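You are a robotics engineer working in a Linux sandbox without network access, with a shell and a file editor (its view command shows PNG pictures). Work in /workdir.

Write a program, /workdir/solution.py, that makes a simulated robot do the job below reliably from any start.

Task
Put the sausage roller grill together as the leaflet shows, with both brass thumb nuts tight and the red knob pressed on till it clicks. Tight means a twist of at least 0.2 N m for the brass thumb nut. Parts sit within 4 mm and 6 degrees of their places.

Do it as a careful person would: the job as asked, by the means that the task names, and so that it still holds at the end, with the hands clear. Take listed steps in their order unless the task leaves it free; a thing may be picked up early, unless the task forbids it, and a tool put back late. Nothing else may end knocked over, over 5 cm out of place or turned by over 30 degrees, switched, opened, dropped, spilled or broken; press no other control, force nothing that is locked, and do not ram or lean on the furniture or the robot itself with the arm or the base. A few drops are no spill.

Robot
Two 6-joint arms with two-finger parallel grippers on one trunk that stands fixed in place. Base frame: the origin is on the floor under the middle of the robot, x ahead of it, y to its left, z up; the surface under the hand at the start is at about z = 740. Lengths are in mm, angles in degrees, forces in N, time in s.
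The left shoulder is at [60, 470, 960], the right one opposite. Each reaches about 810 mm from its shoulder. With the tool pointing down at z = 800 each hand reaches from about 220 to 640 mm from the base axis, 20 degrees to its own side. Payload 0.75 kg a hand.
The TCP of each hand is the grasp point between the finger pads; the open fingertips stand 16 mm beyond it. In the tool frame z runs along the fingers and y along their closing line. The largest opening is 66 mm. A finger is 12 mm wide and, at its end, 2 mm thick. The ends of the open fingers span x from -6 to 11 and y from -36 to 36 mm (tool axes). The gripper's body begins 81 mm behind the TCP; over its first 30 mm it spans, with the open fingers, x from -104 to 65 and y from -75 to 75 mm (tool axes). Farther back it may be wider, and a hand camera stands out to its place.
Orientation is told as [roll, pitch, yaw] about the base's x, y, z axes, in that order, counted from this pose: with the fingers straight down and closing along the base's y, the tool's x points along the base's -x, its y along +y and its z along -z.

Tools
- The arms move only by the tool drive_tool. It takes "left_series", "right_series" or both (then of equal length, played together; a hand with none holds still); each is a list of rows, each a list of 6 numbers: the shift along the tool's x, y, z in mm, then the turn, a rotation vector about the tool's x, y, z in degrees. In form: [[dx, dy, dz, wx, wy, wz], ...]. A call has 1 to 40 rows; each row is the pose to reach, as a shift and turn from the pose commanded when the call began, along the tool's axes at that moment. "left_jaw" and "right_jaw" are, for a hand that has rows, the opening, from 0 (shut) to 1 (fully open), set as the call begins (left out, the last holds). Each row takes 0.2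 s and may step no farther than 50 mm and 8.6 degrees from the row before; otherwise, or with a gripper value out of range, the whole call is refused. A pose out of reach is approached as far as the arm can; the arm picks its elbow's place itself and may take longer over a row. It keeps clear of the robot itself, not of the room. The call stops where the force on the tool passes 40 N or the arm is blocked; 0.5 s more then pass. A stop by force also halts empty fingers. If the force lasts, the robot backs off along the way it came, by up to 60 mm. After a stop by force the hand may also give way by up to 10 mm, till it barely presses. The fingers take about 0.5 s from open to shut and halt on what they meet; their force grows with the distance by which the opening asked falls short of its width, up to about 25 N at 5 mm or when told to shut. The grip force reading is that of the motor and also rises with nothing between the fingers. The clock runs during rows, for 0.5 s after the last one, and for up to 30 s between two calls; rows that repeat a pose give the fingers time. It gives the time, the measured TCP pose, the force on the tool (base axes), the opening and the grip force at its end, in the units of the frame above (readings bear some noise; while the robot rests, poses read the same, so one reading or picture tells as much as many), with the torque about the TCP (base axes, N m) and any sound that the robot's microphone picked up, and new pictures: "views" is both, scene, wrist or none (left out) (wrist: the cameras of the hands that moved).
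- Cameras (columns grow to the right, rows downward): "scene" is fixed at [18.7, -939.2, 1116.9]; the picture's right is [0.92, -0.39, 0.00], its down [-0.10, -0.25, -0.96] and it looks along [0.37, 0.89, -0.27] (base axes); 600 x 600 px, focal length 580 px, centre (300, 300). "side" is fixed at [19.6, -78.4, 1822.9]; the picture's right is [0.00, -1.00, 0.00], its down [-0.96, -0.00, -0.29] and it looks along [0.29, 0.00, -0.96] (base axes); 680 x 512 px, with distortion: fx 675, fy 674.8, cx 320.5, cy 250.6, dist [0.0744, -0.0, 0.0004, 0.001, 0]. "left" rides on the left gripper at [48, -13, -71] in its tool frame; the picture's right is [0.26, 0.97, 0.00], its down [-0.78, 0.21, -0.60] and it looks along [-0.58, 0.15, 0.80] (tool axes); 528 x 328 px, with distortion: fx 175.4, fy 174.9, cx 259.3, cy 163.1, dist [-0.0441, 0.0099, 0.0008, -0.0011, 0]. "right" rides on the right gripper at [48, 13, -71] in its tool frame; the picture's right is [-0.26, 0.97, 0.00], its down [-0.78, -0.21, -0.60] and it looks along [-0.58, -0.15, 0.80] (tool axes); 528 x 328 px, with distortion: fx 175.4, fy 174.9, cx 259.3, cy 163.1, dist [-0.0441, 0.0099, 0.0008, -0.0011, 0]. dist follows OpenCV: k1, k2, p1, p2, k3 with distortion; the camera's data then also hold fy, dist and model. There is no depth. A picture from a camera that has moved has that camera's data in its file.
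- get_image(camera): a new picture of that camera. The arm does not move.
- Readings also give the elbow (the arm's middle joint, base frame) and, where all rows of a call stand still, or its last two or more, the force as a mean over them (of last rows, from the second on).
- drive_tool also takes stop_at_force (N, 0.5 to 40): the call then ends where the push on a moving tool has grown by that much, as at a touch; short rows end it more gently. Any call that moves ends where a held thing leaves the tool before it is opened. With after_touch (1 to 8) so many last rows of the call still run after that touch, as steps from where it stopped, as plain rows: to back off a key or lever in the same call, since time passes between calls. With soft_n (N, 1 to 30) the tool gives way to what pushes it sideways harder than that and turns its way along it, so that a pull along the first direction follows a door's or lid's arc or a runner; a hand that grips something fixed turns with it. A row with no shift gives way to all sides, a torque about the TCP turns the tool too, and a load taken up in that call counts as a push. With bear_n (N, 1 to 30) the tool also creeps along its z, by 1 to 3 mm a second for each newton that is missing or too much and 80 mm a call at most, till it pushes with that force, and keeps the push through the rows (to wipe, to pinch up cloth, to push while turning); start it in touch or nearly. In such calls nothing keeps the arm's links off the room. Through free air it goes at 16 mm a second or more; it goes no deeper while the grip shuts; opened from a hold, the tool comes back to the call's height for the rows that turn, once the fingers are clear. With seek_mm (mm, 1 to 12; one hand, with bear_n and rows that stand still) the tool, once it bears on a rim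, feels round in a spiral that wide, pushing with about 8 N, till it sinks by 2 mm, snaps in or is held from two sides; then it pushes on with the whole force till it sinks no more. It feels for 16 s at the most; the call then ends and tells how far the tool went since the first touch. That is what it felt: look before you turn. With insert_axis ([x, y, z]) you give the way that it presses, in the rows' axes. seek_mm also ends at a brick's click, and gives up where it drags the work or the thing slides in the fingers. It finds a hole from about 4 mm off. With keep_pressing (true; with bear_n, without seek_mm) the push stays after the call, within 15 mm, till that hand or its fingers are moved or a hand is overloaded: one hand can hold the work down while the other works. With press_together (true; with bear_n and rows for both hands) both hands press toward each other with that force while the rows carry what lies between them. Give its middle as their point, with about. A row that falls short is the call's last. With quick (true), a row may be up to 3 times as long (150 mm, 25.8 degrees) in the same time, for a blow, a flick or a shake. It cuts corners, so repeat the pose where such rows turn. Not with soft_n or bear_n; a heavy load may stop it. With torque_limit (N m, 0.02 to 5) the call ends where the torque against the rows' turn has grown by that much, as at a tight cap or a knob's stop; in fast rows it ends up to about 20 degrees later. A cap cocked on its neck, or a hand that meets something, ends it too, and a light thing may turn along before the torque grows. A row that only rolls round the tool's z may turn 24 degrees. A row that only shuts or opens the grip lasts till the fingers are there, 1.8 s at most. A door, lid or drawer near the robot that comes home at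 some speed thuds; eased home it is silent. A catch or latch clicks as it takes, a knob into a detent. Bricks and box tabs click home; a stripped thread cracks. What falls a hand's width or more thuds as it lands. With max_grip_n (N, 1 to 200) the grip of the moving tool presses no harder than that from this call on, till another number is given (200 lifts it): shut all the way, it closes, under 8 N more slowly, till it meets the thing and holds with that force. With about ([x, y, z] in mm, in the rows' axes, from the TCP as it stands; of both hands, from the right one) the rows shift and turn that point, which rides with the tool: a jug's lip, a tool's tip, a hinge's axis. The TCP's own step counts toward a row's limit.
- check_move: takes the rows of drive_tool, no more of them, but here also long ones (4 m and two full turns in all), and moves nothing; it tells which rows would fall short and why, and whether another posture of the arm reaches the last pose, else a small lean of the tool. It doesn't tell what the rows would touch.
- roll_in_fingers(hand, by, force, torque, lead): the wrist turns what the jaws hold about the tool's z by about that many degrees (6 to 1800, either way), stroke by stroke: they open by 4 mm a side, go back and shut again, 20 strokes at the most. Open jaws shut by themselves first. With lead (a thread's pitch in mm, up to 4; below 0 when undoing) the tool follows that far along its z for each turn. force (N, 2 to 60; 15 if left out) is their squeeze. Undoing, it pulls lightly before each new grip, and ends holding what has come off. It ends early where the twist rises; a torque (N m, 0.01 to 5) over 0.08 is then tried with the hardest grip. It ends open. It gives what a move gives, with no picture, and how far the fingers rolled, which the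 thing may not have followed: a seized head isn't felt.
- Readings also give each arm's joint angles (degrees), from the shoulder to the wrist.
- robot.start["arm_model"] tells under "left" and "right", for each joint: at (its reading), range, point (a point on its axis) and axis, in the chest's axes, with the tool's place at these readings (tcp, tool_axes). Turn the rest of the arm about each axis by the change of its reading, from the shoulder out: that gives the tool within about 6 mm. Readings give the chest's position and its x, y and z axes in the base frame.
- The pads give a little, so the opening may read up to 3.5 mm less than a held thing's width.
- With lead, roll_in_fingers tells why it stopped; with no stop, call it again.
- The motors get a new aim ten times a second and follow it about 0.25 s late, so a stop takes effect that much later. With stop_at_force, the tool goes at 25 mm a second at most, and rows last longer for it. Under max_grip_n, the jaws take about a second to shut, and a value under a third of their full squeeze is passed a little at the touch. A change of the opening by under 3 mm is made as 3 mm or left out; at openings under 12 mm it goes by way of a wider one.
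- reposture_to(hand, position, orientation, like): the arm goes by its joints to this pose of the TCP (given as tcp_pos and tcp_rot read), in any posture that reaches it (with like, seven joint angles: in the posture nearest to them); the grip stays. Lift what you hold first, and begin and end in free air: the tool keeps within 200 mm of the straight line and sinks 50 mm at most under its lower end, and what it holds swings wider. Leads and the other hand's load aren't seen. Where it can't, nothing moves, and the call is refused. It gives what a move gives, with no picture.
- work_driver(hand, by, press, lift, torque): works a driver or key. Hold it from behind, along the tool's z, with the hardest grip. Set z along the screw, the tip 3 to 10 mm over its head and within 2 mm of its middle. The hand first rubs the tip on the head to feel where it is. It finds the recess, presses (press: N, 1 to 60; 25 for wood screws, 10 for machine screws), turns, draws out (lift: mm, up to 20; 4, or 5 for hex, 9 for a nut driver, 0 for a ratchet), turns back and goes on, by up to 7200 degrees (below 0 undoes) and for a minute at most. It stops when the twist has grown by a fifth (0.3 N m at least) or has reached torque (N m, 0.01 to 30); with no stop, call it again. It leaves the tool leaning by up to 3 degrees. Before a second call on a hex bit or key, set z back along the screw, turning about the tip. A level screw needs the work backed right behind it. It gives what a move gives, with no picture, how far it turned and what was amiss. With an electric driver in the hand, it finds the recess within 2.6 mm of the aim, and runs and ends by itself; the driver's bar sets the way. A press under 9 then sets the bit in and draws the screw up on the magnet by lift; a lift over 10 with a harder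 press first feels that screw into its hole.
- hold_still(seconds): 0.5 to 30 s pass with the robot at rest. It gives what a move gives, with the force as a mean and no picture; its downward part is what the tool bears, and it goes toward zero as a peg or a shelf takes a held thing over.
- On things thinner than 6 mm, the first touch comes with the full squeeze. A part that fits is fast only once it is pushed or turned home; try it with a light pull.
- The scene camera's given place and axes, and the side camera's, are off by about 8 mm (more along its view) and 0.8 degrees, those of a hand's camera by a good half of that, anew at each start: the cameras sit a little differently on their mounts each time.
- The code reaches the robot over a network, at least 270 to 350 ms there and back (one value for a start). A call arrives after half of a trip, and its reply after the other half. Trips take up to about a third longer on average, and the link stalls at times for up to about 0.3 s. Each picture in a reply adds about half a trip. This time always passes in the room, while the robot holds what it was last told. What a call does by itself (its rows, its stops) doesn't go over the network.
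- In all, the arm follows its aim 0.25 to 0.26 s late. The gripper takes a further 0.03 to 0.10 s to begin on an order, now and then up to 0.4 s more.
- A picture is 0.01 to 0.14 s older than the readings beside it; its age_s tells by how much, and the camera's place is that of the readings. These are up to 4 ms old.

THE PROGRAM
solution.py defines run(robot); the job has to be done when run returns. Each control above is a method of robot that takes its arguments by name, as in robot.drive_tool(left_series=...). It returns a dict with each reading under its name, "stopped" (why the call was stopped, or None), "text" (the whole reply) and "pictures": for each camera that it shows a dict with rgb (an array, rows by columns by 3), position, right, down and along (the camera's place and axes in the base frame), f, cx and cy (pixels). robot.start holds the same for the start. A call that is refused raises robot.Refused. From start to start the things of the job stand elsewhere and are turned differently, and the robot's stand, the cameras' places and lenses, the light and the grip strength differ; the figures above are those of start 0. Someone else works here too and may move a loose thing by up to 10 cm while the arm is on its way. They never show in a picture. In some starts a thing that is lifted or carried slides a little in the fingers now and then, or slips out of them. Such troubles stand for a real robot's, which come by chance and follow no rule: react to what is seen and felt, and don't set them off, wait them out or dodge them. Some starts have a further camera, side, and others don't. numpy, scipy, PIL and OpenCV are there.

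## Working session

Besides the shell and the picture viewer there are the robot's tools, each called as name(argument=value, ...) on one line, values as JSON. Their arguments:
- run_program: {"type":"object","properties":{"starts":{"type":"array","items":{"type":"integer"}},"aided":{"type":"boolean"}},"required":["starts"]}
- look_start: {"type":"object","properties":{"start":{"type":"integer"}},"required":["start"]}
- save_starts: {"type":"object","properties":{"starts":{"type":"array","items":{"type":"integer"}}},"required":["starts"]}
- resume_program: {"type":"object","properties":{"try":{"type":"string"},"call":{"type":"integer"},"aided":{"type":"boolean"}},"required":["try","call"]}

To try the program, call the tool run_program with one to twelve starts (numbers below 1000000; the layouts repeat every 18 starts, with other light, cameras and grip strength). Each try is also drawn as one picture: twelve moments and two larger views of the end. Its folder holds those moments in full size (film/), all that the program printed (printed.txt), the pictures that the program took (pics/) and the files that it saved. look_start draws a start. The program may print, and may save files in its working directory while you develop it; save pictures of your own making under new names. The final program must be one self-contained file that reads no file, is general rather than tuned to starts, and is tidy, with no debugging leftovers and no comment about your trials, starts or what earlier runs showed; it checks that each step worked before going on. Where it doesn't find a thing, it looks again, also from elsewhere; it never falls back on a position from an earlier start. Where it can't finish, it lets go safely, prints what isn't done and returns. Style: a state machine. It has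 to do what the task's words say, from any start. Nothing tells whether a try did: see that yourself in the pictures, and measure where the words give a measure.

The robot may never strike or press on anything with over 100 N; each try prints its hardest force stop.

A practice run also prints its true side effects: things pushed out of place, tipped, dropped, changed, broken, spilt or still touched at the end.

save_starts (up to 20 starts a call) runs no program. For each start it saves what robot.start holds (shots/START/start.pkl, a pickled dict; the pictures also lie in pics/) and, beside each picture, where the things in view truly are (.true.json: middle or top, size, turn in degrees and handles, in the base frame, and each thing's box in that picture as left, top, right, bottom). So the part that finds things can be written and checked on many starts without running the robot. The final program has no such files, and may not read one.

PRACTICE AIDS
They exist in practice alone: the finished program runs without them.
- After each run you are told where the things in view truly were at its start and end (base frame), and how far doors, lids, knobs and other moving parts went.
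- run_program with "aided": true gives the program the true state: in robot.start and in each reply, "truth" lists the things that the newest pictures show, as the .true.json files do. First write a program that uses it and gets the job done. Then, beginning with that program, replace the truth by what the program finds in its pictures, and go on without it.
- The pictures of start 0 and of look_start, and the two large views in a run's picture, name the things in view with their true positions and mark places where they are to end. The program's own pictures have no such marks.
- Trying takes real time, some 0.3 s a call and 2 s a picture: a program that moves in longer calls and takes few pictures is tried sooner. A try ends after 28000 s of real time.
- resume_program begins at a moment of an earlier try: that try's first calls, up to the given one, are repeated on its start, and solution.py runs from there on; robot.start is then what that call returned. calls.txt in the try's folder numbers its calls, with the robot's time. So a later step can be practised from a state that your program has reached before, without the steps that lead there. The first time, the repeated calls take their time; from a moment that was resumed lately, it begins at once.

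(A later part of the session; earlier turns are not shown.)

```bash
cd /workdir; ls; ls dev src runs tmp; wc -l src/*.py dev/*.py
```

```text
dev
lst.py
mont.py
pics
runs
shots
solution.py
src
start0
tmp
zoom.py
dev:
G.json
__pycache__
ba0.py
base0.py
cal1.py
cal2.py
env.py
fing.py
kin.py
parts.py
t1.py

runs:
002_start1
003_start5
004_start5
005_start1
005_start15
005_start23
005_start6

src:
a_geometry.py
b_shapes.py
c_picture.py

tmp:
a.png
b.png
c.png
cal1.pkl
cal2.pkl
   97 src/a_geometry.py
  101 src/b_shapes.py
  174 src/c_picture.py
   24 dev/ba0.py
   41 dev/base0.py
   44 dev/cal1.py
   56 dev/cal2.py
   13 dev/env.py
   56 dev/fing.py
   15 dev/kin.py
   85 dev/parts.py
   24 dev/t1.py
  730 total
```

```bash
cd /workdir; cat src/a_geometry.py src/b_shapes.py src/c_picture.py
```

```text
"""Puts the sausage roller grill together: pan, five rollers, two keeper bars, two thumb nuts, knob.

The hand cameras match edge models of the parts to every picture. One filter keeps the poses of the
parts and the errors of the arms, so all moves are planned in true coordinates. Units: mm and degrees.
"""
import itertools

import cv2
import numpy as np
from scipy.spatial import ConvexHull
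from scipy.spatial.transform import Rotation

# ---------------------------------------------------------------- geometry

X, Y, Z = np.eye(3)
DOWN = np.diag([-1.0, 1.0, -1.0])
RAD = np.pi / 180


def unit(v):
    v = np.asarray(v, float)
    return v / np.maximum(np.linalg.norm(v, axis=-1, keepdims=True), 1e-12)


def norm(v):
    return float(np.linalg.norm(v))


def turn(vector):
    """The rotation matrix of a rotation vector."""
    return cv2.Rodrigues(np.asarray(vector, float) * RAD)[0]


def turn_vector(rotation):
    return Rotation.from_matrix(rotation[:3, :3]).as_rotvec(degrees=True)


def frame(position=(0, 0, 0), rotation=None):
    pose = np.eye(4)
    pose[:3, 3] = position
    if rotation is not None:
        pose[:3, :3] = rotation
    return pose


def flat(x, y, z, yaw=0.0):
    return frame((x, y, z), turn(yaw * Z))


def inverse(pose):
    return frame(-pose[:3, :3].T @ pose[:3, 3], pose[:3, :3].T)


def apply(pose, points):
    return np.asarray(points, float) @ pose[:3, :3].T + pose[:3, 3]


def shifted(pose, shift):
    return frame(pose[:3, 3] + shift, pose[:3, :3])


def nudged(pose, twist):
    """The pose after a shift and a turn about its own origin, both along the outer axes."""
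    return frame(pose[:3, 3] + twist[:3], turn(twist[3:]) @ pose[:3, :3])


def difference(pose, start):
    """The twist with which nudged() takes start to pose."""
    return np.r_[pose[:3, 3] - start[:3, 3], turn_vector(pose[:3, :3] @ start[:3, :3].T)]


def yaw_of(pose):
    return float(np.degrees(np.arctan2(pose[1, 0], pose[0, 0])))


def heading(angle):
    return np.array([np.cos(angle * RAD), np.sin(angle * RAD), 0.0])


def wrap(angle):
    return (angle + 180) % 360 - 180


def angle_between(a, b):
    return float(np.degrees(np.arccos(np.clip(unit(a) @ unit(b), -1, 1))))


def swing(a, b):
    """The least rotation that takes direction a to direction b."""
    axis = np.cross(a, b)
    return turn((unit(axis) if norm(axis) > 1e-9 else across(a)[0]) * angle_between(a, b))


def across(axis):
    """Two unit vectors at right angles to the axis and to each other."""
    first = unit(np.cross(X if abs(unit(axis)[0]) < 0.9 else Y, axis))
    return first, np.cross(unit(axis), first)


# ---------------------------------------------------------------- shapes

NOTHING, STEEL, BLUE, BLACK, BRASS, RED, WOOD, INK = range(8)
COLOURS = np.array([[140, 140, 140], [150, 150, 150], [70, 112, 160], [42, 42, 44], [170, 130, 35],
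                    [170, 45, 55], [115, 82, 48], [14, 14, 14]], float)
BORDER, DARK_LINE = 0, 1


class Shape:
    """Convex solids, and the edges, rods and printed marks that a camera can see on them."""

    def __init__(self):
        self.solids, self.curves, self.rods, self.dots = [], [], [], []

    def solid(self, corners, material):
        corners = np.asarray(corners, float)
        planes = np.unique(ConvexHull(corners).equations.round(7), axis=0)
        middle = (corners.min(0) + corners.max(0)) / 2
        self.solids.append((planes, material, middle, np.linalg.norm(corners - middle, axis=1).max()))

    def line(self, a, b, kind=BORDER, inside=NOTHING, step=1.5):
        a, b = np.asarray(a, float), np.asarray(b, float)
        count = max(1, int(norm(b - a) / step + 0.37))
        share = (np.arange(count)[:, None] + 0.5) / count
        self.curves.append((a + share * (b - a), np.tile((b - a) / count, (count, 1)), kind, inside))

    def loop(self, corners, inside=NOTHING):
        for a, b in zip(corners, np.roll(corners, -1, axis=0)):
            self.line(a, b, inside=inside)

    def ring(self, centre, axis, radius, inside=NOTHING, count=32):
        u, v = across(axis)
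        angle = np.arange(count)[:, None] * 2 * np.pi / count
        along = (v * np.cos(angle) - u * np.sin(angle)) * radius * 2 * np.pi / count
        self.curves.append((centre + radius * (u * np.cos(angle) + v * np.sin(angle)), along, BORDER, inside))

    def prism(self, base, shift, material, edges=True):
        base = np.asarray(base, float)
        self.solid(np.r_[base, base + shift], material)
        if edges:
            self.loop(base)
            self.loop(base + shift)
            for corner in base:
                self.line(corner, corner + shift)

    def box(self, xs, ys, zs, material, edges=True):
        base = [(xs[0], ys[0], zs[0]), (xs[1], ys[0], zs[0]), (xs[1], ys[1], zs[0]), (xs[0], ys[1], zs[0])]
        self.prism(base, (zs[1] - zs[0]) * Z, material, edges)

    def rod(self, a, b, radius, material, rings=(True, True)):
        a, b = np.asarray(a, float), np.asarray(b, float)
        u, v = across(b - a)
        angle = np.arange(16)[:, None] * np.pi / 8
        self.prism(a + radius * (u * np.cos(angle) + v * np.sin(angle)), b - a, material, edges=False)
        self.rods.append((a, b, radius))
        for end in itertools.compress((a, b), rings):
            self.ring(end, b - a, radius, count=48 if radius > 10 else 16)

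    def finish(self):
        self.points = np.concatenate([c[0] for c in self.curves])
        self.steps = np.concatenate([c[1] for c in self.curves])
        self.kinds = np.concatenate([np.full(len(c[0]), c[2]) for c in self.curves])
        self.insides = np.concatenate([np.full(len(c[0]), c[3]) for c in self.curves])
        return self

    def outline(self, eye):
        """Points on all edges as seen from the eye, their steps, kinds and the colour to their left."""
        points, steps = [self.points], [self.steps]
        for a, b, radius in self.rods:
            axis = unit(b - a)
            toward = eye - a - axis * ((eye - a) @ axis)
            near = min(radius / max(norm(toward), 1e-6), 1.0)
            count = max(1, int(norm(b - a) / 1.5 + 0.37))
            share = (np.arange(count)[:, None] + 0.5) / count
            for side in (-1, 1):
                out = near * unit(toward) + side * np.sqrt(1 - near ** 2) * np.cross(axis, unit(toward))
                points.append(a + share * (b - a) + radius * out)
                steps.append(np.tile((b - a) / count, (count, 1)))
        points, steps = np.concatenate(points), np.concatenate(steps)
        more = np.zeros(len(points) - len(self.points), int)
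        return points, steps, np.r_[self.kinds, more], np.r_[self.insides, more]

    def cast(self, eye, rays):
        """How many ray lengths each ray goes until it meets the shape, and the material there."""
        depth, material = np.full(len(rays), np.inf), np.zeros(len(rays), int)
        lengths = (rays ** 2).sum(1)
        for planes, stuff, middle, radius in self.solids:
            offset = middle - eye
            close = np.flatnonzero(offset @ offset - (rays @ offset) ** 2 / lengths < radius ** 2)
            if not len(close):
                continue
            slope = rays[close] @ planes[:, :3].T
            slope[slope == 0] = 1e-12
            reach = -(planes[:, :3] @ eye + planes[:, 3]) / slope
            enter = np.where(slope < 0, reach, -np.inf).max(1)
            leave = np.where(slope > 0, reach, np.inf).min(1)
            hit = (enter < leave) & (enter > 0) & (enter < depth[close])
            depth[close[hit]], material[close[hit]] = enter[hit], stuff
        return depth, material


# ---------------------------------------------------------------- pictures and edge matching

OPPONENT = np.array([[1 / 3, 1 / 3, 1 / 3], [-1, 0, 1], [-0.5, 1, -0.5]])
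OPPONENT_SPREAD = np.array([0.55, 0.16, 0.12])
PEAKS = 4


class Picture:
    """One picture, its lens and the camera pose that came with it."""

    def __init__(self, data):
        self.rgb = np.asarray(data["rgb"], np.float32)[..., :3]
        self.height, self.width = self.rgb.shape[:2]
        self.focal = np.array([data["f"], data.get("fy", data["f"])], float)
        self.centre = np.array([data["cx"], data["cy"]], float) - 0.5
        self.dist = np.array(data.get("dist", np.zeros(5)), float)
        left, _, right = np.linalg.svd(np.c_[data["right"], data["down"], data["along"]])
        self.given = frame(data["position"], left @ right)
        level = self.rgb.mean(2)
        grey = (np.ptp(self.rgb, axis=2) < 0.25 * level) & (level > 50) & (self.rgb.max(2) < 245)
        if grey.sum() > 2000:
            cast = np.median(self.rgb[grey] / level[grey, None], axis=0)
            self.rgb = self.rgb / cast.astype(np.float32)
        smooth = cv2.GaussianBlur(self.rgb @ OPPONENT.T.astype(np.float32), (0, 0), 0.7)
        self.level = cv2.GaussianBlur(smooth[..., 0], (0, 0), 2.5) + 15
        self.opponent = smooth
        self.slope = [cv2.Sobel(smooth, cv2.CV_32F, dx, 1 - dx, ksize=3, scale=1 / 8) / self.level[..., None]
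                      for dx in (1, 0)]

    def project(self, points):
        """The pixels of points given in the camera's frame."""
        x, y = (points[..., :2] / np.maximum(points[..., 2:], 1e-3)).T
        k1, k2, p1, p2, k3 = self.dist
        r2 = np.minimum(x * x + y * y, 9.0)
        gain = 1 + r2 * (k1 + r2 * (k2 + r2 * k3))
        bent = np.array([x * gain + 2 * p1 * x * y + p2 * (r2 + 2 * x * x),
                         y * gain + 2 * p2 * x * y + p1 * (r2 + 2 * y * y)]).T
        return bent * self.focal + self.centre

    def rays(self, pixels):
        """The directions of pixels in the camera's frame."""
        pixels = np.atleast_2d(pixels).astype(float)
        rays = np.c_[(pixels - self.centre) / self.focal, np.ones(len(pixels))]
        for _ in range(8):
            rays[:, :2] += (pixels - self.project(rays)) / self.focal
        return rays

    def shows(self, pixels, border=3):
        return ((pixels > border) & (pixels < [self.width - 1 - border, self.height - 1 - border])).all(-1)

    @staticmethod
    def read(image, pixels):
        return cv2.remap(image, pixels.astype(np.float32), None, cv2.INTER_LINEAR, borderMode=cv2.BORDER_REPLICATE)


def cast_all(things, eye, rays):
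    """Depth, material and index of the first of the (shape, pose) pairs that each ray meets."""
    depth, material, owner = np.full(len(rays), np.inf), np.zeros(len(rays), int), np.full(len(rays), -1)
    for index, (shape, pose) in enumerate(things):
        local = inverse(pose)
        near, stuff = shape.cast(apply(local, eye), rays @ local[:3, :3].T)
        nearer = near < depth
        depth[nearer], material[nearer], owner[nearer] = near[nearer], stuff[nearer], index
    return depth, material, owner


class Edges:
    """The model edges that a camera should see, each with the picture's edges that lie near it."""

    def __init__(self, picture, camera, things, reach, wanted=None, spacing=4.0):
        eye, view = camera[:3, 3], inverse(camera)
        rows = []
        for index in range(len(things)) if wanted is None else wanted:
            shape, pose = things[index]
            points, steps, kinds, insides = shape.outline(apply(inverse(pose), eye))
            points, steps = apply(pose, points), steps @ pose[:3, :3].T
            local = apply(view, points)
            pixels = picture.project(local)
            along = picture.project(local + 0.01 * steps @ view[:3, :3].T) * 100 - pixels * 100
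            length = np.linalg.norm(along, axis=1)
            keep = (local[:, 2] > 8) & picture.shows(pixels) & (length > 0.05)
            keep &= (np.diff(np.cumsum(np.minimum(length, spacing) * keep) // spacing, prepend=0) > 0) | (kinds > 0)
            rows.append((points[keep], pixels[keep], unit(along[keep]), kinds[keep], insides[keep],
                         np.full(keep.sum(), index), np.flatnonzero(keep)))
        points, pixels, along, kinds, insides, owner, number = (np.concatenate(c) for c in zip(*rows))
        normals = np.c_[-along[:, 1], along[:, 0]]
        count = len(points)
        beside = picture.rays(np.r_[pixels + 1.2 * normals, pixels - 1.2 * normals]) @ camera[:3, :3].T
        depth, material, _ = cast_all(things, eye, np.r_[points - eye, beside])
        distance = np.linalg.norm(points - eye, axis=1)
        keep = (1 - depth[:count]) * distance < 0.6
        ahead, behind = material[count:2 * count], np.where(insides > 0, insides, material[2 * count:])
        self.points, self.pixels, self.normals = points[keep], pixels[keep], normals[keep]
        self.owner, self.number = owner[keep], number[keep]
        local = apply(view, self.points)
        moved = picture.project(local[:, None] + 0.01 * view[:3, :3].T[None]) if len(local) else np.zeros((0, 3, 2))
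        self.gain = ((moved - self.pixels[:, None]) * self.normals[:, None]).sum(2) * 100
        self.search(picture, reach, kinds[keep], ahead[keep], behind[keep])

    def search(self, picture, reach, kinds, ahead, behind):
        """Looks across each model edge for changes of the colours that should meet there."""
        count = len(self.points)
        self.offsets, self.strengths = np.zeros((count, PEAKS)), np.zeros((count, PEAKS))
        self.telling = np.zeros(count, bool)
        if not count:
            return
        ticks = np.arange(-reach - 1, reach + 1.1, 0.5)
        spots = self.pixels[:, None] + ticks[None, :, None] * self.normals[:, None]
        slope_x, slope_y = (picture.read(slope, spots) for slope in picture.slope)
        nx, ny = self.normals[:, 0, None, None], self.normals[:, 1, None, None]
        over, along = slope_x * nx + slope_y * ny, slope_y * nx - slope_x * ny
        first, second = COLOURS[ahead] @ OPPONENT.T, COLOURS[behind] @ OPPONENT.T
        change = (first - second) / ((first[:, :1] + second[:, :1]) / 2 + 15)
        change[(np.minimum(ahead, behind) == NOTHING) & (np.maximum(ahead, behind) != BLACK), 0] = 0
        contrast = np.linalg.norm(change / OPPONENT_SPREAD, axis=1)
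        self.telling = contrast > 1.1
        blend = change / OPPONENT_SPREAD ** 2 / np.maximum(contrast, 1e-6)[:, None] ** 2
        signed = (np.einsum("ntc,nc->nt", over, blend) - 0.6 * np.abs(np.einsum("ntc,nc->nt", along, blend))) / 0.12
        plain = (np.hypot(over[..., 0], 0.5 * over[..., 1]) - 0.6 * np.hypot(along[..., 0], 0.5 * along[..., 1])) / 0.05
        response = np.where(self.telling[:, None], signed, plain)
        dark = kinds == DARK_LINE
        if dark.any():
            grey = picture.read(picture.opponent[..., 0], spots[dark])
            sides = np.minimum(np.roll(grey, 6, axis=1), np.roll(grey, -6, axis=1))
            depth = cv2.GaussianBlur(grey, (7, 1), 2.0, sigmaY=0)
            valley = (depth <= np.roll(depth, 1, axis=1)) & (depth < np.roll(depth, -1, axis=1))
            response[dark] = np.where(valley, (sides - grey) / (sides + 15) / 0.15, 0)
        left, middle, right = response[:, :-2], response[:, 1:-1], response[:, 2:]
        height = np.where((middle >= left) & (middle > right) & (middle > 0.12), middle, 0)
        height *= picture.shows(spots[:, 1:-1], 1)
        exact = ticks[1:-1] + 0.25 * (right - left) / np.maximum(2 * middle - left - right, 1e-6)
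        if dark.any():
            left, middle, right = depth[:, :-2], depth[:, 1:-1], depth[:, 2:]
            exact[dark] = ticks[1:-1] + 0.25 * (left - right) / np.maximum(left + right - 2 * middle, 1e-6)
        rank = np.argsort(-np.tanh(height) + np.abs(ticks[1:-1]) * 0.3 / reach * (height > 0), axis=1)[:, :PEAKS]
        self.strengths = np.tanh(np.take_along_axis(height, rank, 1)) ** 2
        self.offsets = np.take_along_axis(exact, rank, 1) * (self.strengths > 0)
        self.telling |= dark

    def jacobian(self, pivot):
        """Pixels across each edge for a twist of its point about the pivot."""
        return np.c_[self.gain, np.cross(self.points - pivot, self.gain) * RAD]

    def weigh(self, shifts, blur):
        """For edges shifted by so many pixels: the weight of each match, its offset and its score."""
        fit = self.strengths * np.exp(-0.5 * ((self.offsets - shifts[..., None]) / blur) ** 2)
        total = fit.sum(-1)
        return total / (total + 0.15), (fit * self.offsets).sum(-1) / (total + 1e-9), np.log1p(total / 0.3)

    def solve(self, jacobian, mean, covariance, blurs, starts=1, noise=2.5, rows=None):
        """The parameters that lay the model's edges best on the picture's, and the information gained."""
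        worth = np.where(self.telling, 1.0, 0.6) / noise ** 2 * (1 if rows is None else rows)
        prior = np.linalg.inv(covariance)
        spread = np.random.default_rng(0).standard_normal((starts, len(mean))) @ np.linalg.cholesky(covariance).T
        guesses = (mean + spread) * (np.arange(starts) > 0)[:, None]
        for step, blur in enumerate(blurs):
            weight, offset, score = self.weigh(guesses @ jacobian.T, blur)
            if step >= len(blurs) // 3 and len(guesses) > 6:
                best = np.argsort(-self.merit(score, worth, guesses - mean, prior))[:max(6, len(guesses) // 2)]
                guesses, weight, offset = guesses[best], weight[best], offset[best]
            weight = weight * worth / max(1.0, blur / 1.5)
            gained = np.einsum("hn,ni->hin", weight, jacobian) @ jacobian
            pull = (weight * offset) @ jacobian + prior @ mean
            guesses = np.linalg.solve(gained + prior, pull[..., None])[..., 0]
        weight, _, score = self.weigh(guesses @ jacobian.T, blurs[-1])
        best = int(np.argmax(self.merit(score, worth, guesses - mean, prior)))
        self.weight = weight[best]
        return guesses[best], gained[best]

    @staticmethod
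    def merit(score, worth, away, prior):
        return score @ worth - 0.5 * ((away @ prior) * away).sum(1)
```

```bash
cd /workdir; cat dev/env.py dev/parts.py dev/G.json; echo; cat dev/fing.py dev/cal1.py dev/kin.py dev/base0.py solution.py
```

```text
import sys,glob,pickle,time,os
sys.path[:0]=['/workdir','/workdir/dev']
from base0 import load,Rec,pose as read_pose
from zoom import zoom,sheet
for f in sorted(glob.glob('/workdir/src/[a-c]_*.py'))+['/workdir/dev/parts.py']: exec(compile(open(f).read(),f,'exec'))
np.set_printoptions(precision=2,suppress=True,linewidth=200)
def draw(pic,E,s=2,shift=None):
    im=cv2.resize(np.clip(pic.rgb,0,255).astype(np.uint8)[...,::-1],None,fx=s,fy=s,interpolation=cv2.INTER_CUBIC)
    w=getattr(E,'weight',np.ones(len(E.pixels)))
    for p,n,ww,t in zip(E.pixels,E.normals,w,E.telling):
        q=(p+.5)*s-.5;d=np.array([-n[1],n[0]])*s*.8
        cv2.line(im,tuple(((q-d)*8).astype(int)),tuple(((q+d)*8).astype(int)),((0,255,0) if t else (255,255,0)) if ww>.4 else (0,0,255),1,cv2.LINE_AA,3)
    return im
G=dict(W=123.5,D=100,zf=42,zs=77,zt=105,tw=12.6,yr=-48.3,zc=57,xs=90.5,zp=120,zst=132,zl=66.6,tl=3,lx=40,ly=-96,sx=-46.3,sy=-96,zsp=70,v0=61,vz0=14,vz1=39.7,l0=95.5,l1=-34,lz0=9.7,lz1=25.8,slot=4.2,pitch=33.6,cx=3,cz=3,rs=3,rp=3,rsp=3,rd=24,a0=15,rl=4,
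 pw=77.5,px0=-83,px1=107,ph=20,pt=2.5,hw=22,hz0=2,hz1=19,hx=-107,
 rr=12.5,rb=73,rc=11.5,rce=77,rpin=3.5,rle=94,
 bw=8,bh=11,bhx=90.5,bhr=4,nr=13.2,nz=5,nh=16,nb=7,nhr=3.3,kr=18,kh=22,
 cy0=80,cy1=90,cl=135,ch=18,ch2=25,cg=5,cb=8,cxx=87,cxw=7,cxh=6,bev=0)
def body_shape(g):
    g=type('g',(),g);s=Shape();W,D=g.W,g.D
    s.box((-D,D),(g.yr-g.tw,W),(0,g.zf),STEEL,False)
    s.box((-D,D),(-W,g.yr-g.tw),(0,g.zc),STEEL,False)
    s.box((D-g.tl,D),(g.yr,W-g.tw),(g.zf,g.zl),STEEL)
    s.loop(np.array([(-D,-W,0),(D,-W,0),(D,W,0),(-D,W,0)]))
    s.loop(np.array([(-D,-W,g.zc),(D,-W,g.zc),(D,g.yr-g.tw,g.zc),(-D,g.yr-g.tw,g.zc)]))
    s.line((-D,g.yr,g.zf),(-D,W-g.tw,g.zf))
    slots=g.pitch*np.arange(-2,3)
    for x in (-D,D):
        s.line((x,-W,0),(x,-W,g.zc));s.line((x,W,0),(x,W,g.zt));s.line((x,W-g.tw,g.zf),(x,W-g.tw,g.zt));s.line((x,g.yr,g.zf),(x,g.yr,g.zt));s.line((x,g.yr-g.tw,g.zc),(x,g.yr-g.tw,g.zt))
    for y0,y1 in ((g.yr-g.tw,g.yr),(W-g.tw,W)):
        s.box((-D,D),(y0,y1),(g.zf,g.zs),STEEL,False)
        top=[(-D,g.zt)]
        for x in slots: top+=[(x-g.slot-g.cx,g.zt),(x-g.slot,g.zt-g.cz),(x-g.slot,g.zs),(x+g.slot,g.zs),(x+g.slot,g.zt-g.cz),(x+g.slot+g.cx,g.zt)]
        top+=[(D,g.zt)]
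        for (xa,za),(xb,zb) in zip(top,top[1:]):
            for y in (y0,y1): s.line((xa,y,za),(xb,y,zb))
        for x,z in top: s.line((x,y0,z),(x,y1,z))
        ring=[(-D,g.zs)]+top+[(D,g.zs)]
        for tooth in np.split(np.array(ring),range(5,34,6)):
            s.prism([(x,y0,z) for x,z in tooth],(y1-y0)*Y,STEEL,False)
        y=(y0+y1)/2
        s.rod((-g.xs,y,g.zt),(-g.xs,y,g.zst),g.rs,STEEL,(False,True))
        s.rod((g.xs,y,g.zt),(g.xs,y,g.zp),g.rp,STEEL,(False,True))
    s.line((-D,g.yr,g.zf),(D,g.yr,g.zf));s.line((-D,W-g.tw,g.zf),(D,W-g.tw,g.zf))
    s.rod((g.sx,g.sy,g.zc),(g.sx,g.sy,g.zsp),g.rsp,STEEL,(False,True))
    s.ring(np.array((g.lx,g.ly,g.zc+1)),Z,g.rl,RED,16)
    for a in np.linspace(90+g.a0,-90-g.a0,11):
        p=np.array((g.sx,g.sy,g.zc))+g.rd*heading(a)
        for d in (heading(a),heading(a+90)): s.line(p-d*5,p+d*5,DARK_LINE,step=10)
    for x in np.linspace(-g.v0,g.v0,13): s.line((x,-W,g.vz0),(x,-W,g.vz1),DARK_LINE,step=8)
    s.loop(np.array([(-D,g.l0,g.lz0),(-D,g.l1,g.lz0),(-D,g.l1,g.lz1),(-D,g.l0,g.lz1)]),RED)
    return s.finish()
def board_shape(g):
    s=Shape();s.box((-160,160),(-440,440),(-12,0),BLUE,False)
    for z in (0,-12):
        c=np.array([(-160,-440,z),(160,-440,z),(160,440,z),(-160,440,z)])
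        for a,b in zip(c,np.roll(c,-1,0)): s.line(a,b,step=3)
    return s.finish()
def pan_shape(g):
    g=type('g',(),g);s=Shape()
    xs,ys=(g.px0,g.px1),(-g.pw,g.pw)
    s.box(xs,ys,(0,2),STEEL,False)
    for a in ((g.px0,g.px0+g.pt),(g.px1-g.pt,g.px1)): s.box(a,ys,(0,g.ph),STEEL,False)
    for a in ((-g.pw,-g.pw+g.pt),(g.pw-g.pt,g.pw)): s.box(xs,a,(0,g.ph),STEEL,False)
    c=np.array([(g.px0,-g.pw,0),(g.px1,-g.pw,0),(g.px1,g.pw,0),(g.px0,g.pw,0)])
    for z in (0,g.ph):
        for a,b in zip(c,np.roll(c,-1,0)):
            d=unit(b-a)*5;s.line(a+d+z*Z,b-d+z*Z)
    s.box((g.hx,g.px0),(-g.hw,g.hw),(g.hz0,g.hz1),BLACK)
    return s.finish()
def roller_shape(g):
    g=type('g',(),g);s=Shape()
    s.rod(-g.rb*Y,g.rb*Y,g.rr,STEEL)
    for e in (-Y,Y):
        s.rod(g.rb*e,g.rce*e,g.rc,STEEL,(False,True));s.rod(g.rce*e,g.rle*e,g.rpin,STEEL,(False,True))
    return s.finish()
def bar_shape(g):
    g=type('g',(),g);s=Shape()
    s.box((-100,100),(-g.bw,g.bw),(0,g.bh),BLACK)
    for x in (-g.bhx,g.bhx): s.ring(np.array((x,0,g.bh)),Z,g.bhr,INK,20)
    return s.finish()
def nut_shape(g):
    g=type('g',(),g);s=Shape()
    s.rod(g.nz*Z,g.nh*Z,g.nr,BRASS);s.rod(0*Z,g.nz*Z,g.nb,BRASS,(True,False));s.ring(g.nh*Z,Z,g.nhr,INK,16)
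    return s.finish()
def knob_shape(g):
    g=type('g',(),g);s=Shape()
    s.rod(0*Z,g.kh*Z,g.kr,RED)
    return s.finish()
def cradle_shape(g):
    g=type('g',(),g);s=Shape()
    for ys in ((g.cy0,g.cy1),(-g.cy1,-g.cy0)):
        s.box((-g.cl,g.cl),ys,(0,g.ch),WOOD)
        for x in 1+58*np.arange(-2,3):
            for a in ((x-g.cg-g.cb,x-g.cg),(x+g.cg,x+g.cg+g.cb)): s.box(a,ys,(g.ch,g.ch2),WOOD)
    for x in (-g.cxx,g.cxx): s.box((x-g.cxw,x+g.cxw),(-g.cy0,g.cy0),(0,g.cxh),WOOD)
    return s.finish()
BUILD={'body':body_shape,'board':board_shape,'pan':pan_shape,'roller':roller_shape,'bar':bar_shape,'nut':nut_shape,'knob':knob_shape,'cradle':cradle_shape}
{"W": 123.42233188452047, "D": 100.0712609354403, "zf": 46.15963935287422, "zs": 79.89007079833947, "zt": 107.85505136947171, "tw": 11.748588924715143, "yr": -46.64358281380159, "zc": 60.380900851083574, "xs": 90.164791859816, "zp": 122.10875305326172, "zst": 131.33119411931267, "zl": 69.05367345840747, "tl": 5.580659149232024, "lx": 40.98347134359001, "ly": -95.57526710128619, "sx": -45.331675279532526, "sy": -94.92030625473363, "zsp": 73.56596632943031, "v0": 60.09708260337765, "vz0": 14.000035540211975, "vz1": 39.699759683042224, "l0": 97.78463815732111, "l1": -34.105064785293195, "lz0": 9.064009737353892, "lz1": 27.299696105613215, "slot": 4.7069039056294475, "pitch": 33.0489939932689, "cx": 2.78986463001524, "cz": 3.321406626481142, "rs": 2.764490011013366, "rp": 2.6956579223330346, "rsp": 2.735377287870692, "rd": 24.332964875748637, "a0": 27.56226889042329, "rl": 4.2992193820611915, "pw": 77.65125723974083, "px0": -83.14126686286906, "px1": 105.32887499887728, "ph": 15.20924668333915, "pt": 2.5, "hw": 21.31923582399109, "hz0": 2.102614646093811, "hz1": 18.43314386074498, "hx": -106.658388887544, "rr": 12.348375039109888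, "rb": 74.09922369207459, "rc": 10.547922768767732, "rce": 78.26574033182976, "rpin": 3.534216075352709, "rle": 93.97057353221277, "bw": 7.601500467001816, "bh": 10.529556896451533, "bhx": 90.28809996818441, "bhr": 3.6618414468151457, "nr": 12.76256590914872, "nz": 7.1392606100423635, "nh": 16.24695061945684, "nb": 7, "nhr": 2.629898494737717, "kr": 17.4146028257229, "kh": 21.20333020436271, "cy0": 80.35354575216455, "cy1": 90.48052306491766, "cl": 135.25469206182123, "ch": 17.150326890934096, "ch2": 24.115831658986867, "cg": 3.5020401883502275, "cb": 9.445953902116438, "cxx": 87.18785731540517, "cxw": 8.039827784529418, "cxh": 4.617717002694952, "bev": 0}
from env import *
F=dict(a0=-1.03,a1=8.6,t=2,zt=16,bx=-26.06,bz=-55,ox=16.86,oy=20.2,oz=-25,ix=17,iz=-25,sk=6.82)
def finger(g,side):
    g=type('g',(),g);s=Shape();m=np.array([1,side,1])
    P=lambda *a:np.array(a)*m
    s.solid([P(g.a0,0,g.zt),P(g.a1,0,g.zt),P(g.a0,g.t,g.zt),P(g.a1,g.t,g.zt),P(g.bx,g.sk,g.bz),P(g.ox,g.oy,g.oz),P(g.ix,4,g.iz),P(g.bx,g.oy,g.bz),P(20,g.sk,-45),P(20,28,-45)],BLACK)
    s.solid([P(x,y,z) for x,z in ((20,-38),(27,-45),(31,-52),(31,-62),(-28,-58),(-28,-80),(22,-80)) for y in (6,28)],BLACK)
    s.line(P(g.a0,0,g.zt),P(g.a1,0,g.zt),step=.8)
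    s.line(P(g.a0,0,g.zt),P(g.bx,g.sk,g.bz),step=.8)
    s.line(P(g.a1,g.t,g.zt),P(g.ox,g.oy,g.oz),step=.8)
    return s.finish()
MOUNT={}
def data():
    out=[]
    for s in (1,6,15,23):
        L=load(f'/workdir/runs/005_start{s}/log.pkl')
        for h in ('right','left'):
            P=[(Picture(r['pictures'][h]),r[h+'_gripper_width']) for n,k,r in L if h+'_jaw' in k][:4]
            P+=[(Picture(r['pictures'][h]),r[h+'_gripper_width']) for n,k,r in L if h+'_series' in k][7::5]
            r=L[0][2];out.append((s,h,inverse(read_pose(r,h))@Picture(r['pictures'][h]).given,P))
    for s in range(18):
        if s in (1,6,15): continue
        r=pickle.load(open(f'/workdir/shots/{s}/start.pkl','rb'))
        for h in ('right','left'):
            p=Picture(r['pictures'][h]);out.append((s,h,inverse(read_pose(r,h))@p.given,[(p,r[h+'_gripper_width'])]))
    return out
def things(g,w): return [(finger(g,s),frame((0,s*w/2,0))) for s in (-1,1)]
if __name__=='__main__':
    D=data();names=['a0','a1','bx','ox','oy','sk'];nG=len(names)
    e=np.zeros((len(D),6));F0=dict(F)
    for it,reach in enumerate((25,20,14,8,5,4,3,3)):
        n=nG+6*len(D);Hs=np.zeros((n,n));b=np.zeros(n);res=[]
        for k,(s,h,M,P) in enumerate(D):
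            C=nudged(M,e[k])
            for p,w in P:
                T=things(F,w);E=Edges(p,C,T,reach)
                J=np.zeros((len(E.points),nG+6));J[:,nG:]=-E.jacobian(C[:3,3])
                for j,nm in enumerate(names):
                    T2=things(dict(F,**{nm:F[nm]+1e-4}),w)
                    for o in (0,1):
                        m=E.owner==o;J[m,j]=(((T2[o][0].points-T[o][0].points)[E.number[m]])*1e4*E.gain[m]).sum(1)
                x,_=E.solve(J,np.zeros(nG+6),np.diag(np.r_[[2]*nG,3,3,3,.3,.3,.3]**2*(reach/20)**2),[reach/2,reach/3,reach/5,max(1,reach/8),1,1],starts=20)
                wt,off,_=E.weigh(J@x,1.0);wt=wt*E.telling
                idx=np.r_[:nG,nG+6*k:nG+6*k+6];Hs[np.ix_(idx,idx)]+=(J.T*wt)@J/len(P);b[idx]+=J.T@(wt*off)/len(P);res+=list(off[wt>.5])
        pr=1/np.r_[[10]*nG,[3,3,3,.3,.3,.3]*len(D)]**2;cur=np.r_[[F[n]-F0[n] for n in names],e.ravel()]
        x=np.linalg.solve(Hs+np.diag(pr),b-pr*cur)
        for j,nm in enumerate(names): F[nm]+=x[j]
        e+=x[nG:].reshape(-1,6);print(it,np.std(res),len(res),{n:round(float(F[n]),2) for n in names})
    print(e[:8],e.mean(0),e.std(0))
    ims=[]
    for k,j in ((0,0),(0,2),(4,0),(4,3),(5,0),(5,2)):
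        s,h,M,P=D[k];p,w=P[j];C=nudged(M,e[k]);E=Edges(p,C,things(F,w),3);E.weight=E.weigh(np.zeros(len(E.points)),1)[0];im=draw(p,E,1.25)
        uv=np.mgrid[0:528:3,0:328:3].reshape(2,-1).T;d=cast_all(things(F,w),C[:3,3],p.rays(uv)@C[:3,:3].T)[0]
        for u,v in (uv[d<1e9]*1.25).astype(int): im[v,u]=(255,0,255)
        ims.append(im)
    sheet(ims,'/workdir/tmp/a.png',3)
from env import *
from fing import finger,F
from lst import truth
from scipy.linalg import block_diag
FING=[finger(F,s) for s in (-1,1)]
def fingers(T,w): return [(FING[i],T@frame((0,s*w/2,0))) for i,s in enumerate((-1,1))]
KIND={'body':'body','pan':'pan','steel':'roller','bar':'bar','nut':'nut','knob':'knob','cradle':'cradle','board':'board'}
def world(tr):
    out=[]
    for t in tr:
        k=[v for a,v in KIND.items() if a in t['name'] and ('leaf' not in t['name'])]
        if 'board' in t['name']: k=['board']
        if not k: continue
        c=t['centre'];out.append((k[0],flat(c[0],c[1],774 if k[0]=='roller' else 752,t['yaw']+90)))
    return out
def mount(M,P):
    C=M
    for reach in (25,8,3):
        Hs=np.diag(1/np.r_[3,3,3,.3,.3,.3]**2);b=-Hs@difference(C,M)
        for p,w in P:
            E=Edges(p,C,fingers(np.eye(4),w),reach);J=-E.jacobian(C[:3,3])
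            x,_=E.solve(J,np.zeros(6),np.diag(np.r_[3,3,3,.3,.3,.3]**2*(reach/20)**2),[reach/2,reach/3,reach/5,max(1,reach/8),1,1],starts=20)
            wt,off,_=E.weigh(J@x,1.0);Hs=Hs+(J.T*wt)@J;b=b+J.T@(wt*off)
        C=nudged(C,np.linalg.solve(Hs,b))
    return C
if __name__=='__main__':
    SH={k:b(G) for k,b in BUILD.items()};out=[];ims=[]
    for s in (1,6,15,23):
        L=load(f'/workdir/runs/005_start{s}/log.pkl');W=world(truth(s%18))
        for h in ('right','left'):
            R=[r for n,k,r in L if h+'_series' in k];r=R[0]
            M=mount(inverse(read_pose(r,h))@Picture(r['pictures'][h]).given,[(Picture(r['pictures'][h]),r[h+'_gripper_width']) for r in R[:4]+R[7::5]])
            prev=np.zeros(6)
            for i,r in enumerate([R[0]]+R[6:]):
                p=Picture(r['pictures'][h]);T0=read_pose(r,h);T=T0.copy();t0=time.time()
                for reach,sg,st in ((30,1,150),(10,.3,30),(4,.2,1)):
                    th=[(SH[k],P) for k,P in W]+fingers(T,r[h+'_gripper_width'])
                    E=Edges(p,T@M,th,reach,range(len(W)));J=-E.jacobian(T[:3,3])
                    x,_=E.solve(J,np.zeros(6),np.diag(np.r_[8,8,8,3,3,3]**2*sg**2),np.geomspace(reach/4,.8,10),starts=st)
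                    T=nudged(T,x)
                d=difference(T,T0);print(s,h,i,T0[:3,3].round(),d,round(E.weight[E.telling].mean(),2),len(E.weight),round(time.time()-t0,2)) if s==1 or (s==6 and i%3==0) else 0
                out.append(dict(s=s,h=h,i=i,r=r,M=M,T=T,W=W,q=E.weight[E.telling].mean()))
                if s==1 and (h,i) in (('right',2),('right',4),('right',7),('right',20),('left',7),('right',17)): ims.append(draw(p,E,1.8))
    pickle.dump(out,open('/workdir/tmp/cal1.pkl','wb'));sheet(ims,'/workdir/tmp/a.png',2)
from env import *
def chain(h,q):
    s=1 if h=='left' else -1
    q=np.asarray(q,float);q=q[[0,1,3,4,5,6]] if len(q)==7 else q
    T=frame((60,470*s,960));P=[];A=[]
    for axis,a,link in zip((-s*Z,Y,Y,-X,Y,-X),q,((0,0,0),(60,0,299.9),(300,0,0),(0,0,0),(199.7,0,0),(0,0,0))):
        P.append(T[:3,3].copy());A.append(T[:3,:3]@axis);T=T@frame(rotation=turn(axis*a))@frame(link)
    return np.array(P),np.array(A),T@frame(rotation=np.c_[-Z,Y,X])
if __name__=='__main__':
    D=pickle.load(open('/workdir/tmp/cal2.pkl','rb'))
    for d in D[:40:3]:
        h=d['h'];q=d['r'][h+'_joint angles'];P,A,T=chain(h,q);print(h,q,difference(T,read_pose(d['r'],h)))
    r=pickle.load(open('/workdir/shots/0/start.pkl','rb'))
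    for h in('left','right'):
        m=r['arm_model'][h];P,A,T=chain(h,m['at']);print(P-[0,0,960],A,T)
import numpy as np, pickle, os, sys, time, cv2
from scipy.spatial.transform import Rotation as Rot
R0=np.diag([-1.,1,-1])
def mk(p,R):
    T=np.eye(4);T[:3,:3]=R;T[:3,3]=p;return T
def rpy(a): return Rot.from_euler('xyz',a,degrees=True).as_matrix()@R0
def pose(r,h): return mk(r[h+'_tcp_pos'],rpy(r[h+'_tcp_rot']))
def rv(v): return Rot.from_rotvec(v,degrees=True).as_matrix()
def torv(R): return Rot.from_matrix(R).as_rotvec(degrees=True)
def down(yaw=0,tilt=0,az=0):
    # tool leaning by tilt with tip pointing toward azimuth az
    a=np.radians(az)
    return rv(tilt*np.array([np.sin(a),-np.cos(a),0]))@rv([0,0,yaw])@R0
class Rec:
    def __init__(s,robot):
        s.r=robot;s.start=robot.start;s.Refused=robot.Refused;s.f=open('log.pkl','wb');pickle.dump(('start',{},robot.start),s.f)
    def __getattr__(s,n):
        def f(**k):
            r=getattr(s.r,n)(**k);pickle.dump((n,k,r),s.f);s.f.flush();return r
        return f
def load(p):
    out=[];f=open(p,'rb')
    while True:
        try: out.append(pickle.load(f))
        except EOFError: return out
class H:
    def __init__(s,robot,h):
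        s.robot=robot;s.h=h;s.r=robot.start;s.cmd=pose(s.r,h)
    def rep(s,T):
        a=Rot.from_matrix(T[:3,:3]@R0).as_euler('xyz',degrees=True)
        s.r=s.robot.reposture_to(hand=s.h,position=T[:3,3].tolist(),orientation=a.tolist());s.cmd=T.copy();return s.r
    def go(s,T,step=45,rstep=8,hold=0,**k):
        D=np.linalg.inv(s.cmd)@T;w=torv(D[:3,:3]);d=D[:3,3]
        n=int(max(1,np.ceil(np.linalg.norm(d)/step),np.ceil(np.linalg.norm(w)/rstep)))
        rows=[np.r_[d*i/n,w*i/n].tolist() for i in range(1,n+1)];rows+=[rows[-1]]*hold
        if 'jaw' in k: k[s.h+'_jaw']=k.pop('jaw')
        s.r=s.robot.drive_tool(**{s.h+'_series':rows},**k);s.cmd=T.copy();return s.r
    def show(s,tag=''):
        r=s.r;h=s.h
        print(tag,r['t'],r[h+'_tcp_pos'],r[h+'_tcp_rot'],'F',r[h+'_contact_force'],'w',r[h+'_gripper_width'],r[h+'_finger_force'],r['stopped'] or '')
    def pic(s): return s.robot.get_image(camera=s.h)['pictures'][s.h]
import sys;sys.path.insert(0,'/workdir/dev')
from base0 import *
def run(robot):
    robot=Rec(robot)
    R=H(robot,'right');L=H(robot,'left')
    L.rep(mk([300,420,1000],down(0,-15)))
    R.rep(mk([330,-400,1000],down(0,-15)))
    robot.get_image(camera='scene');robot.get_image(camera='side')
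    for A in (R,L):
        for j in (1,.75,.5,.25,0,1):
            A.go(A.cmd,hold=3,jaw=j,views='wrist')
    for p,yaw,tilt,az in [([400,-300,1020],0,-20,0),([420,-150,1020],0,-20,0),([380,-50,1000],0,0,0),([380,-50,960],0,0,0),([380,-50,1000],0,0,0),([380,-50,1000],45,0,0),([380,-50,1000],90,0,0),([380,-50,1000],135,0,0),([380,-50,1000],0,0,0),([380,-50,1000],-60,0,0),([380,-150,960],-60,0,0),([380,-150,960],0,0,0),([480,-150,960],0,0,0),([480,-50,960],0,25,45),([380,40,960],0,30,60),([380,-100,960],90,45,90),([380,-250,960],90,0,0),([400,-300,860],90,0,0),([400,-300,860],0,0,0),([400,-300,820],0,0,0),([400,-300,860],0,0,0),([400,-420,830],0,0,0),([500,-420,830],0,0,0),([330,-400,850],0,-25,0),([330,-400,850],0,25,0),([330,-400,1000],0,0,0)]:
        R.go(mk(p,down(yaw,tilt,az)),hold=1,views='wrist')
    for p,yaw,tilt,az in [([400,300,1020],0,-20,0),([400,150,1000],0,0,0),([380,50,1000],0,0,0),([380,50,1000],-90,0,0),([380,50,960],-90,45,-90),([420,215,960],-90,0,0),([420,215,850],-90,0,0),([520,215,850],-90,20,0),([420,215,850],90,0,0),([420,215,900],0,0,0)]:
        L.go(mk(p,down(yaw,tilt,az)),hold=1,views='wrist')
```

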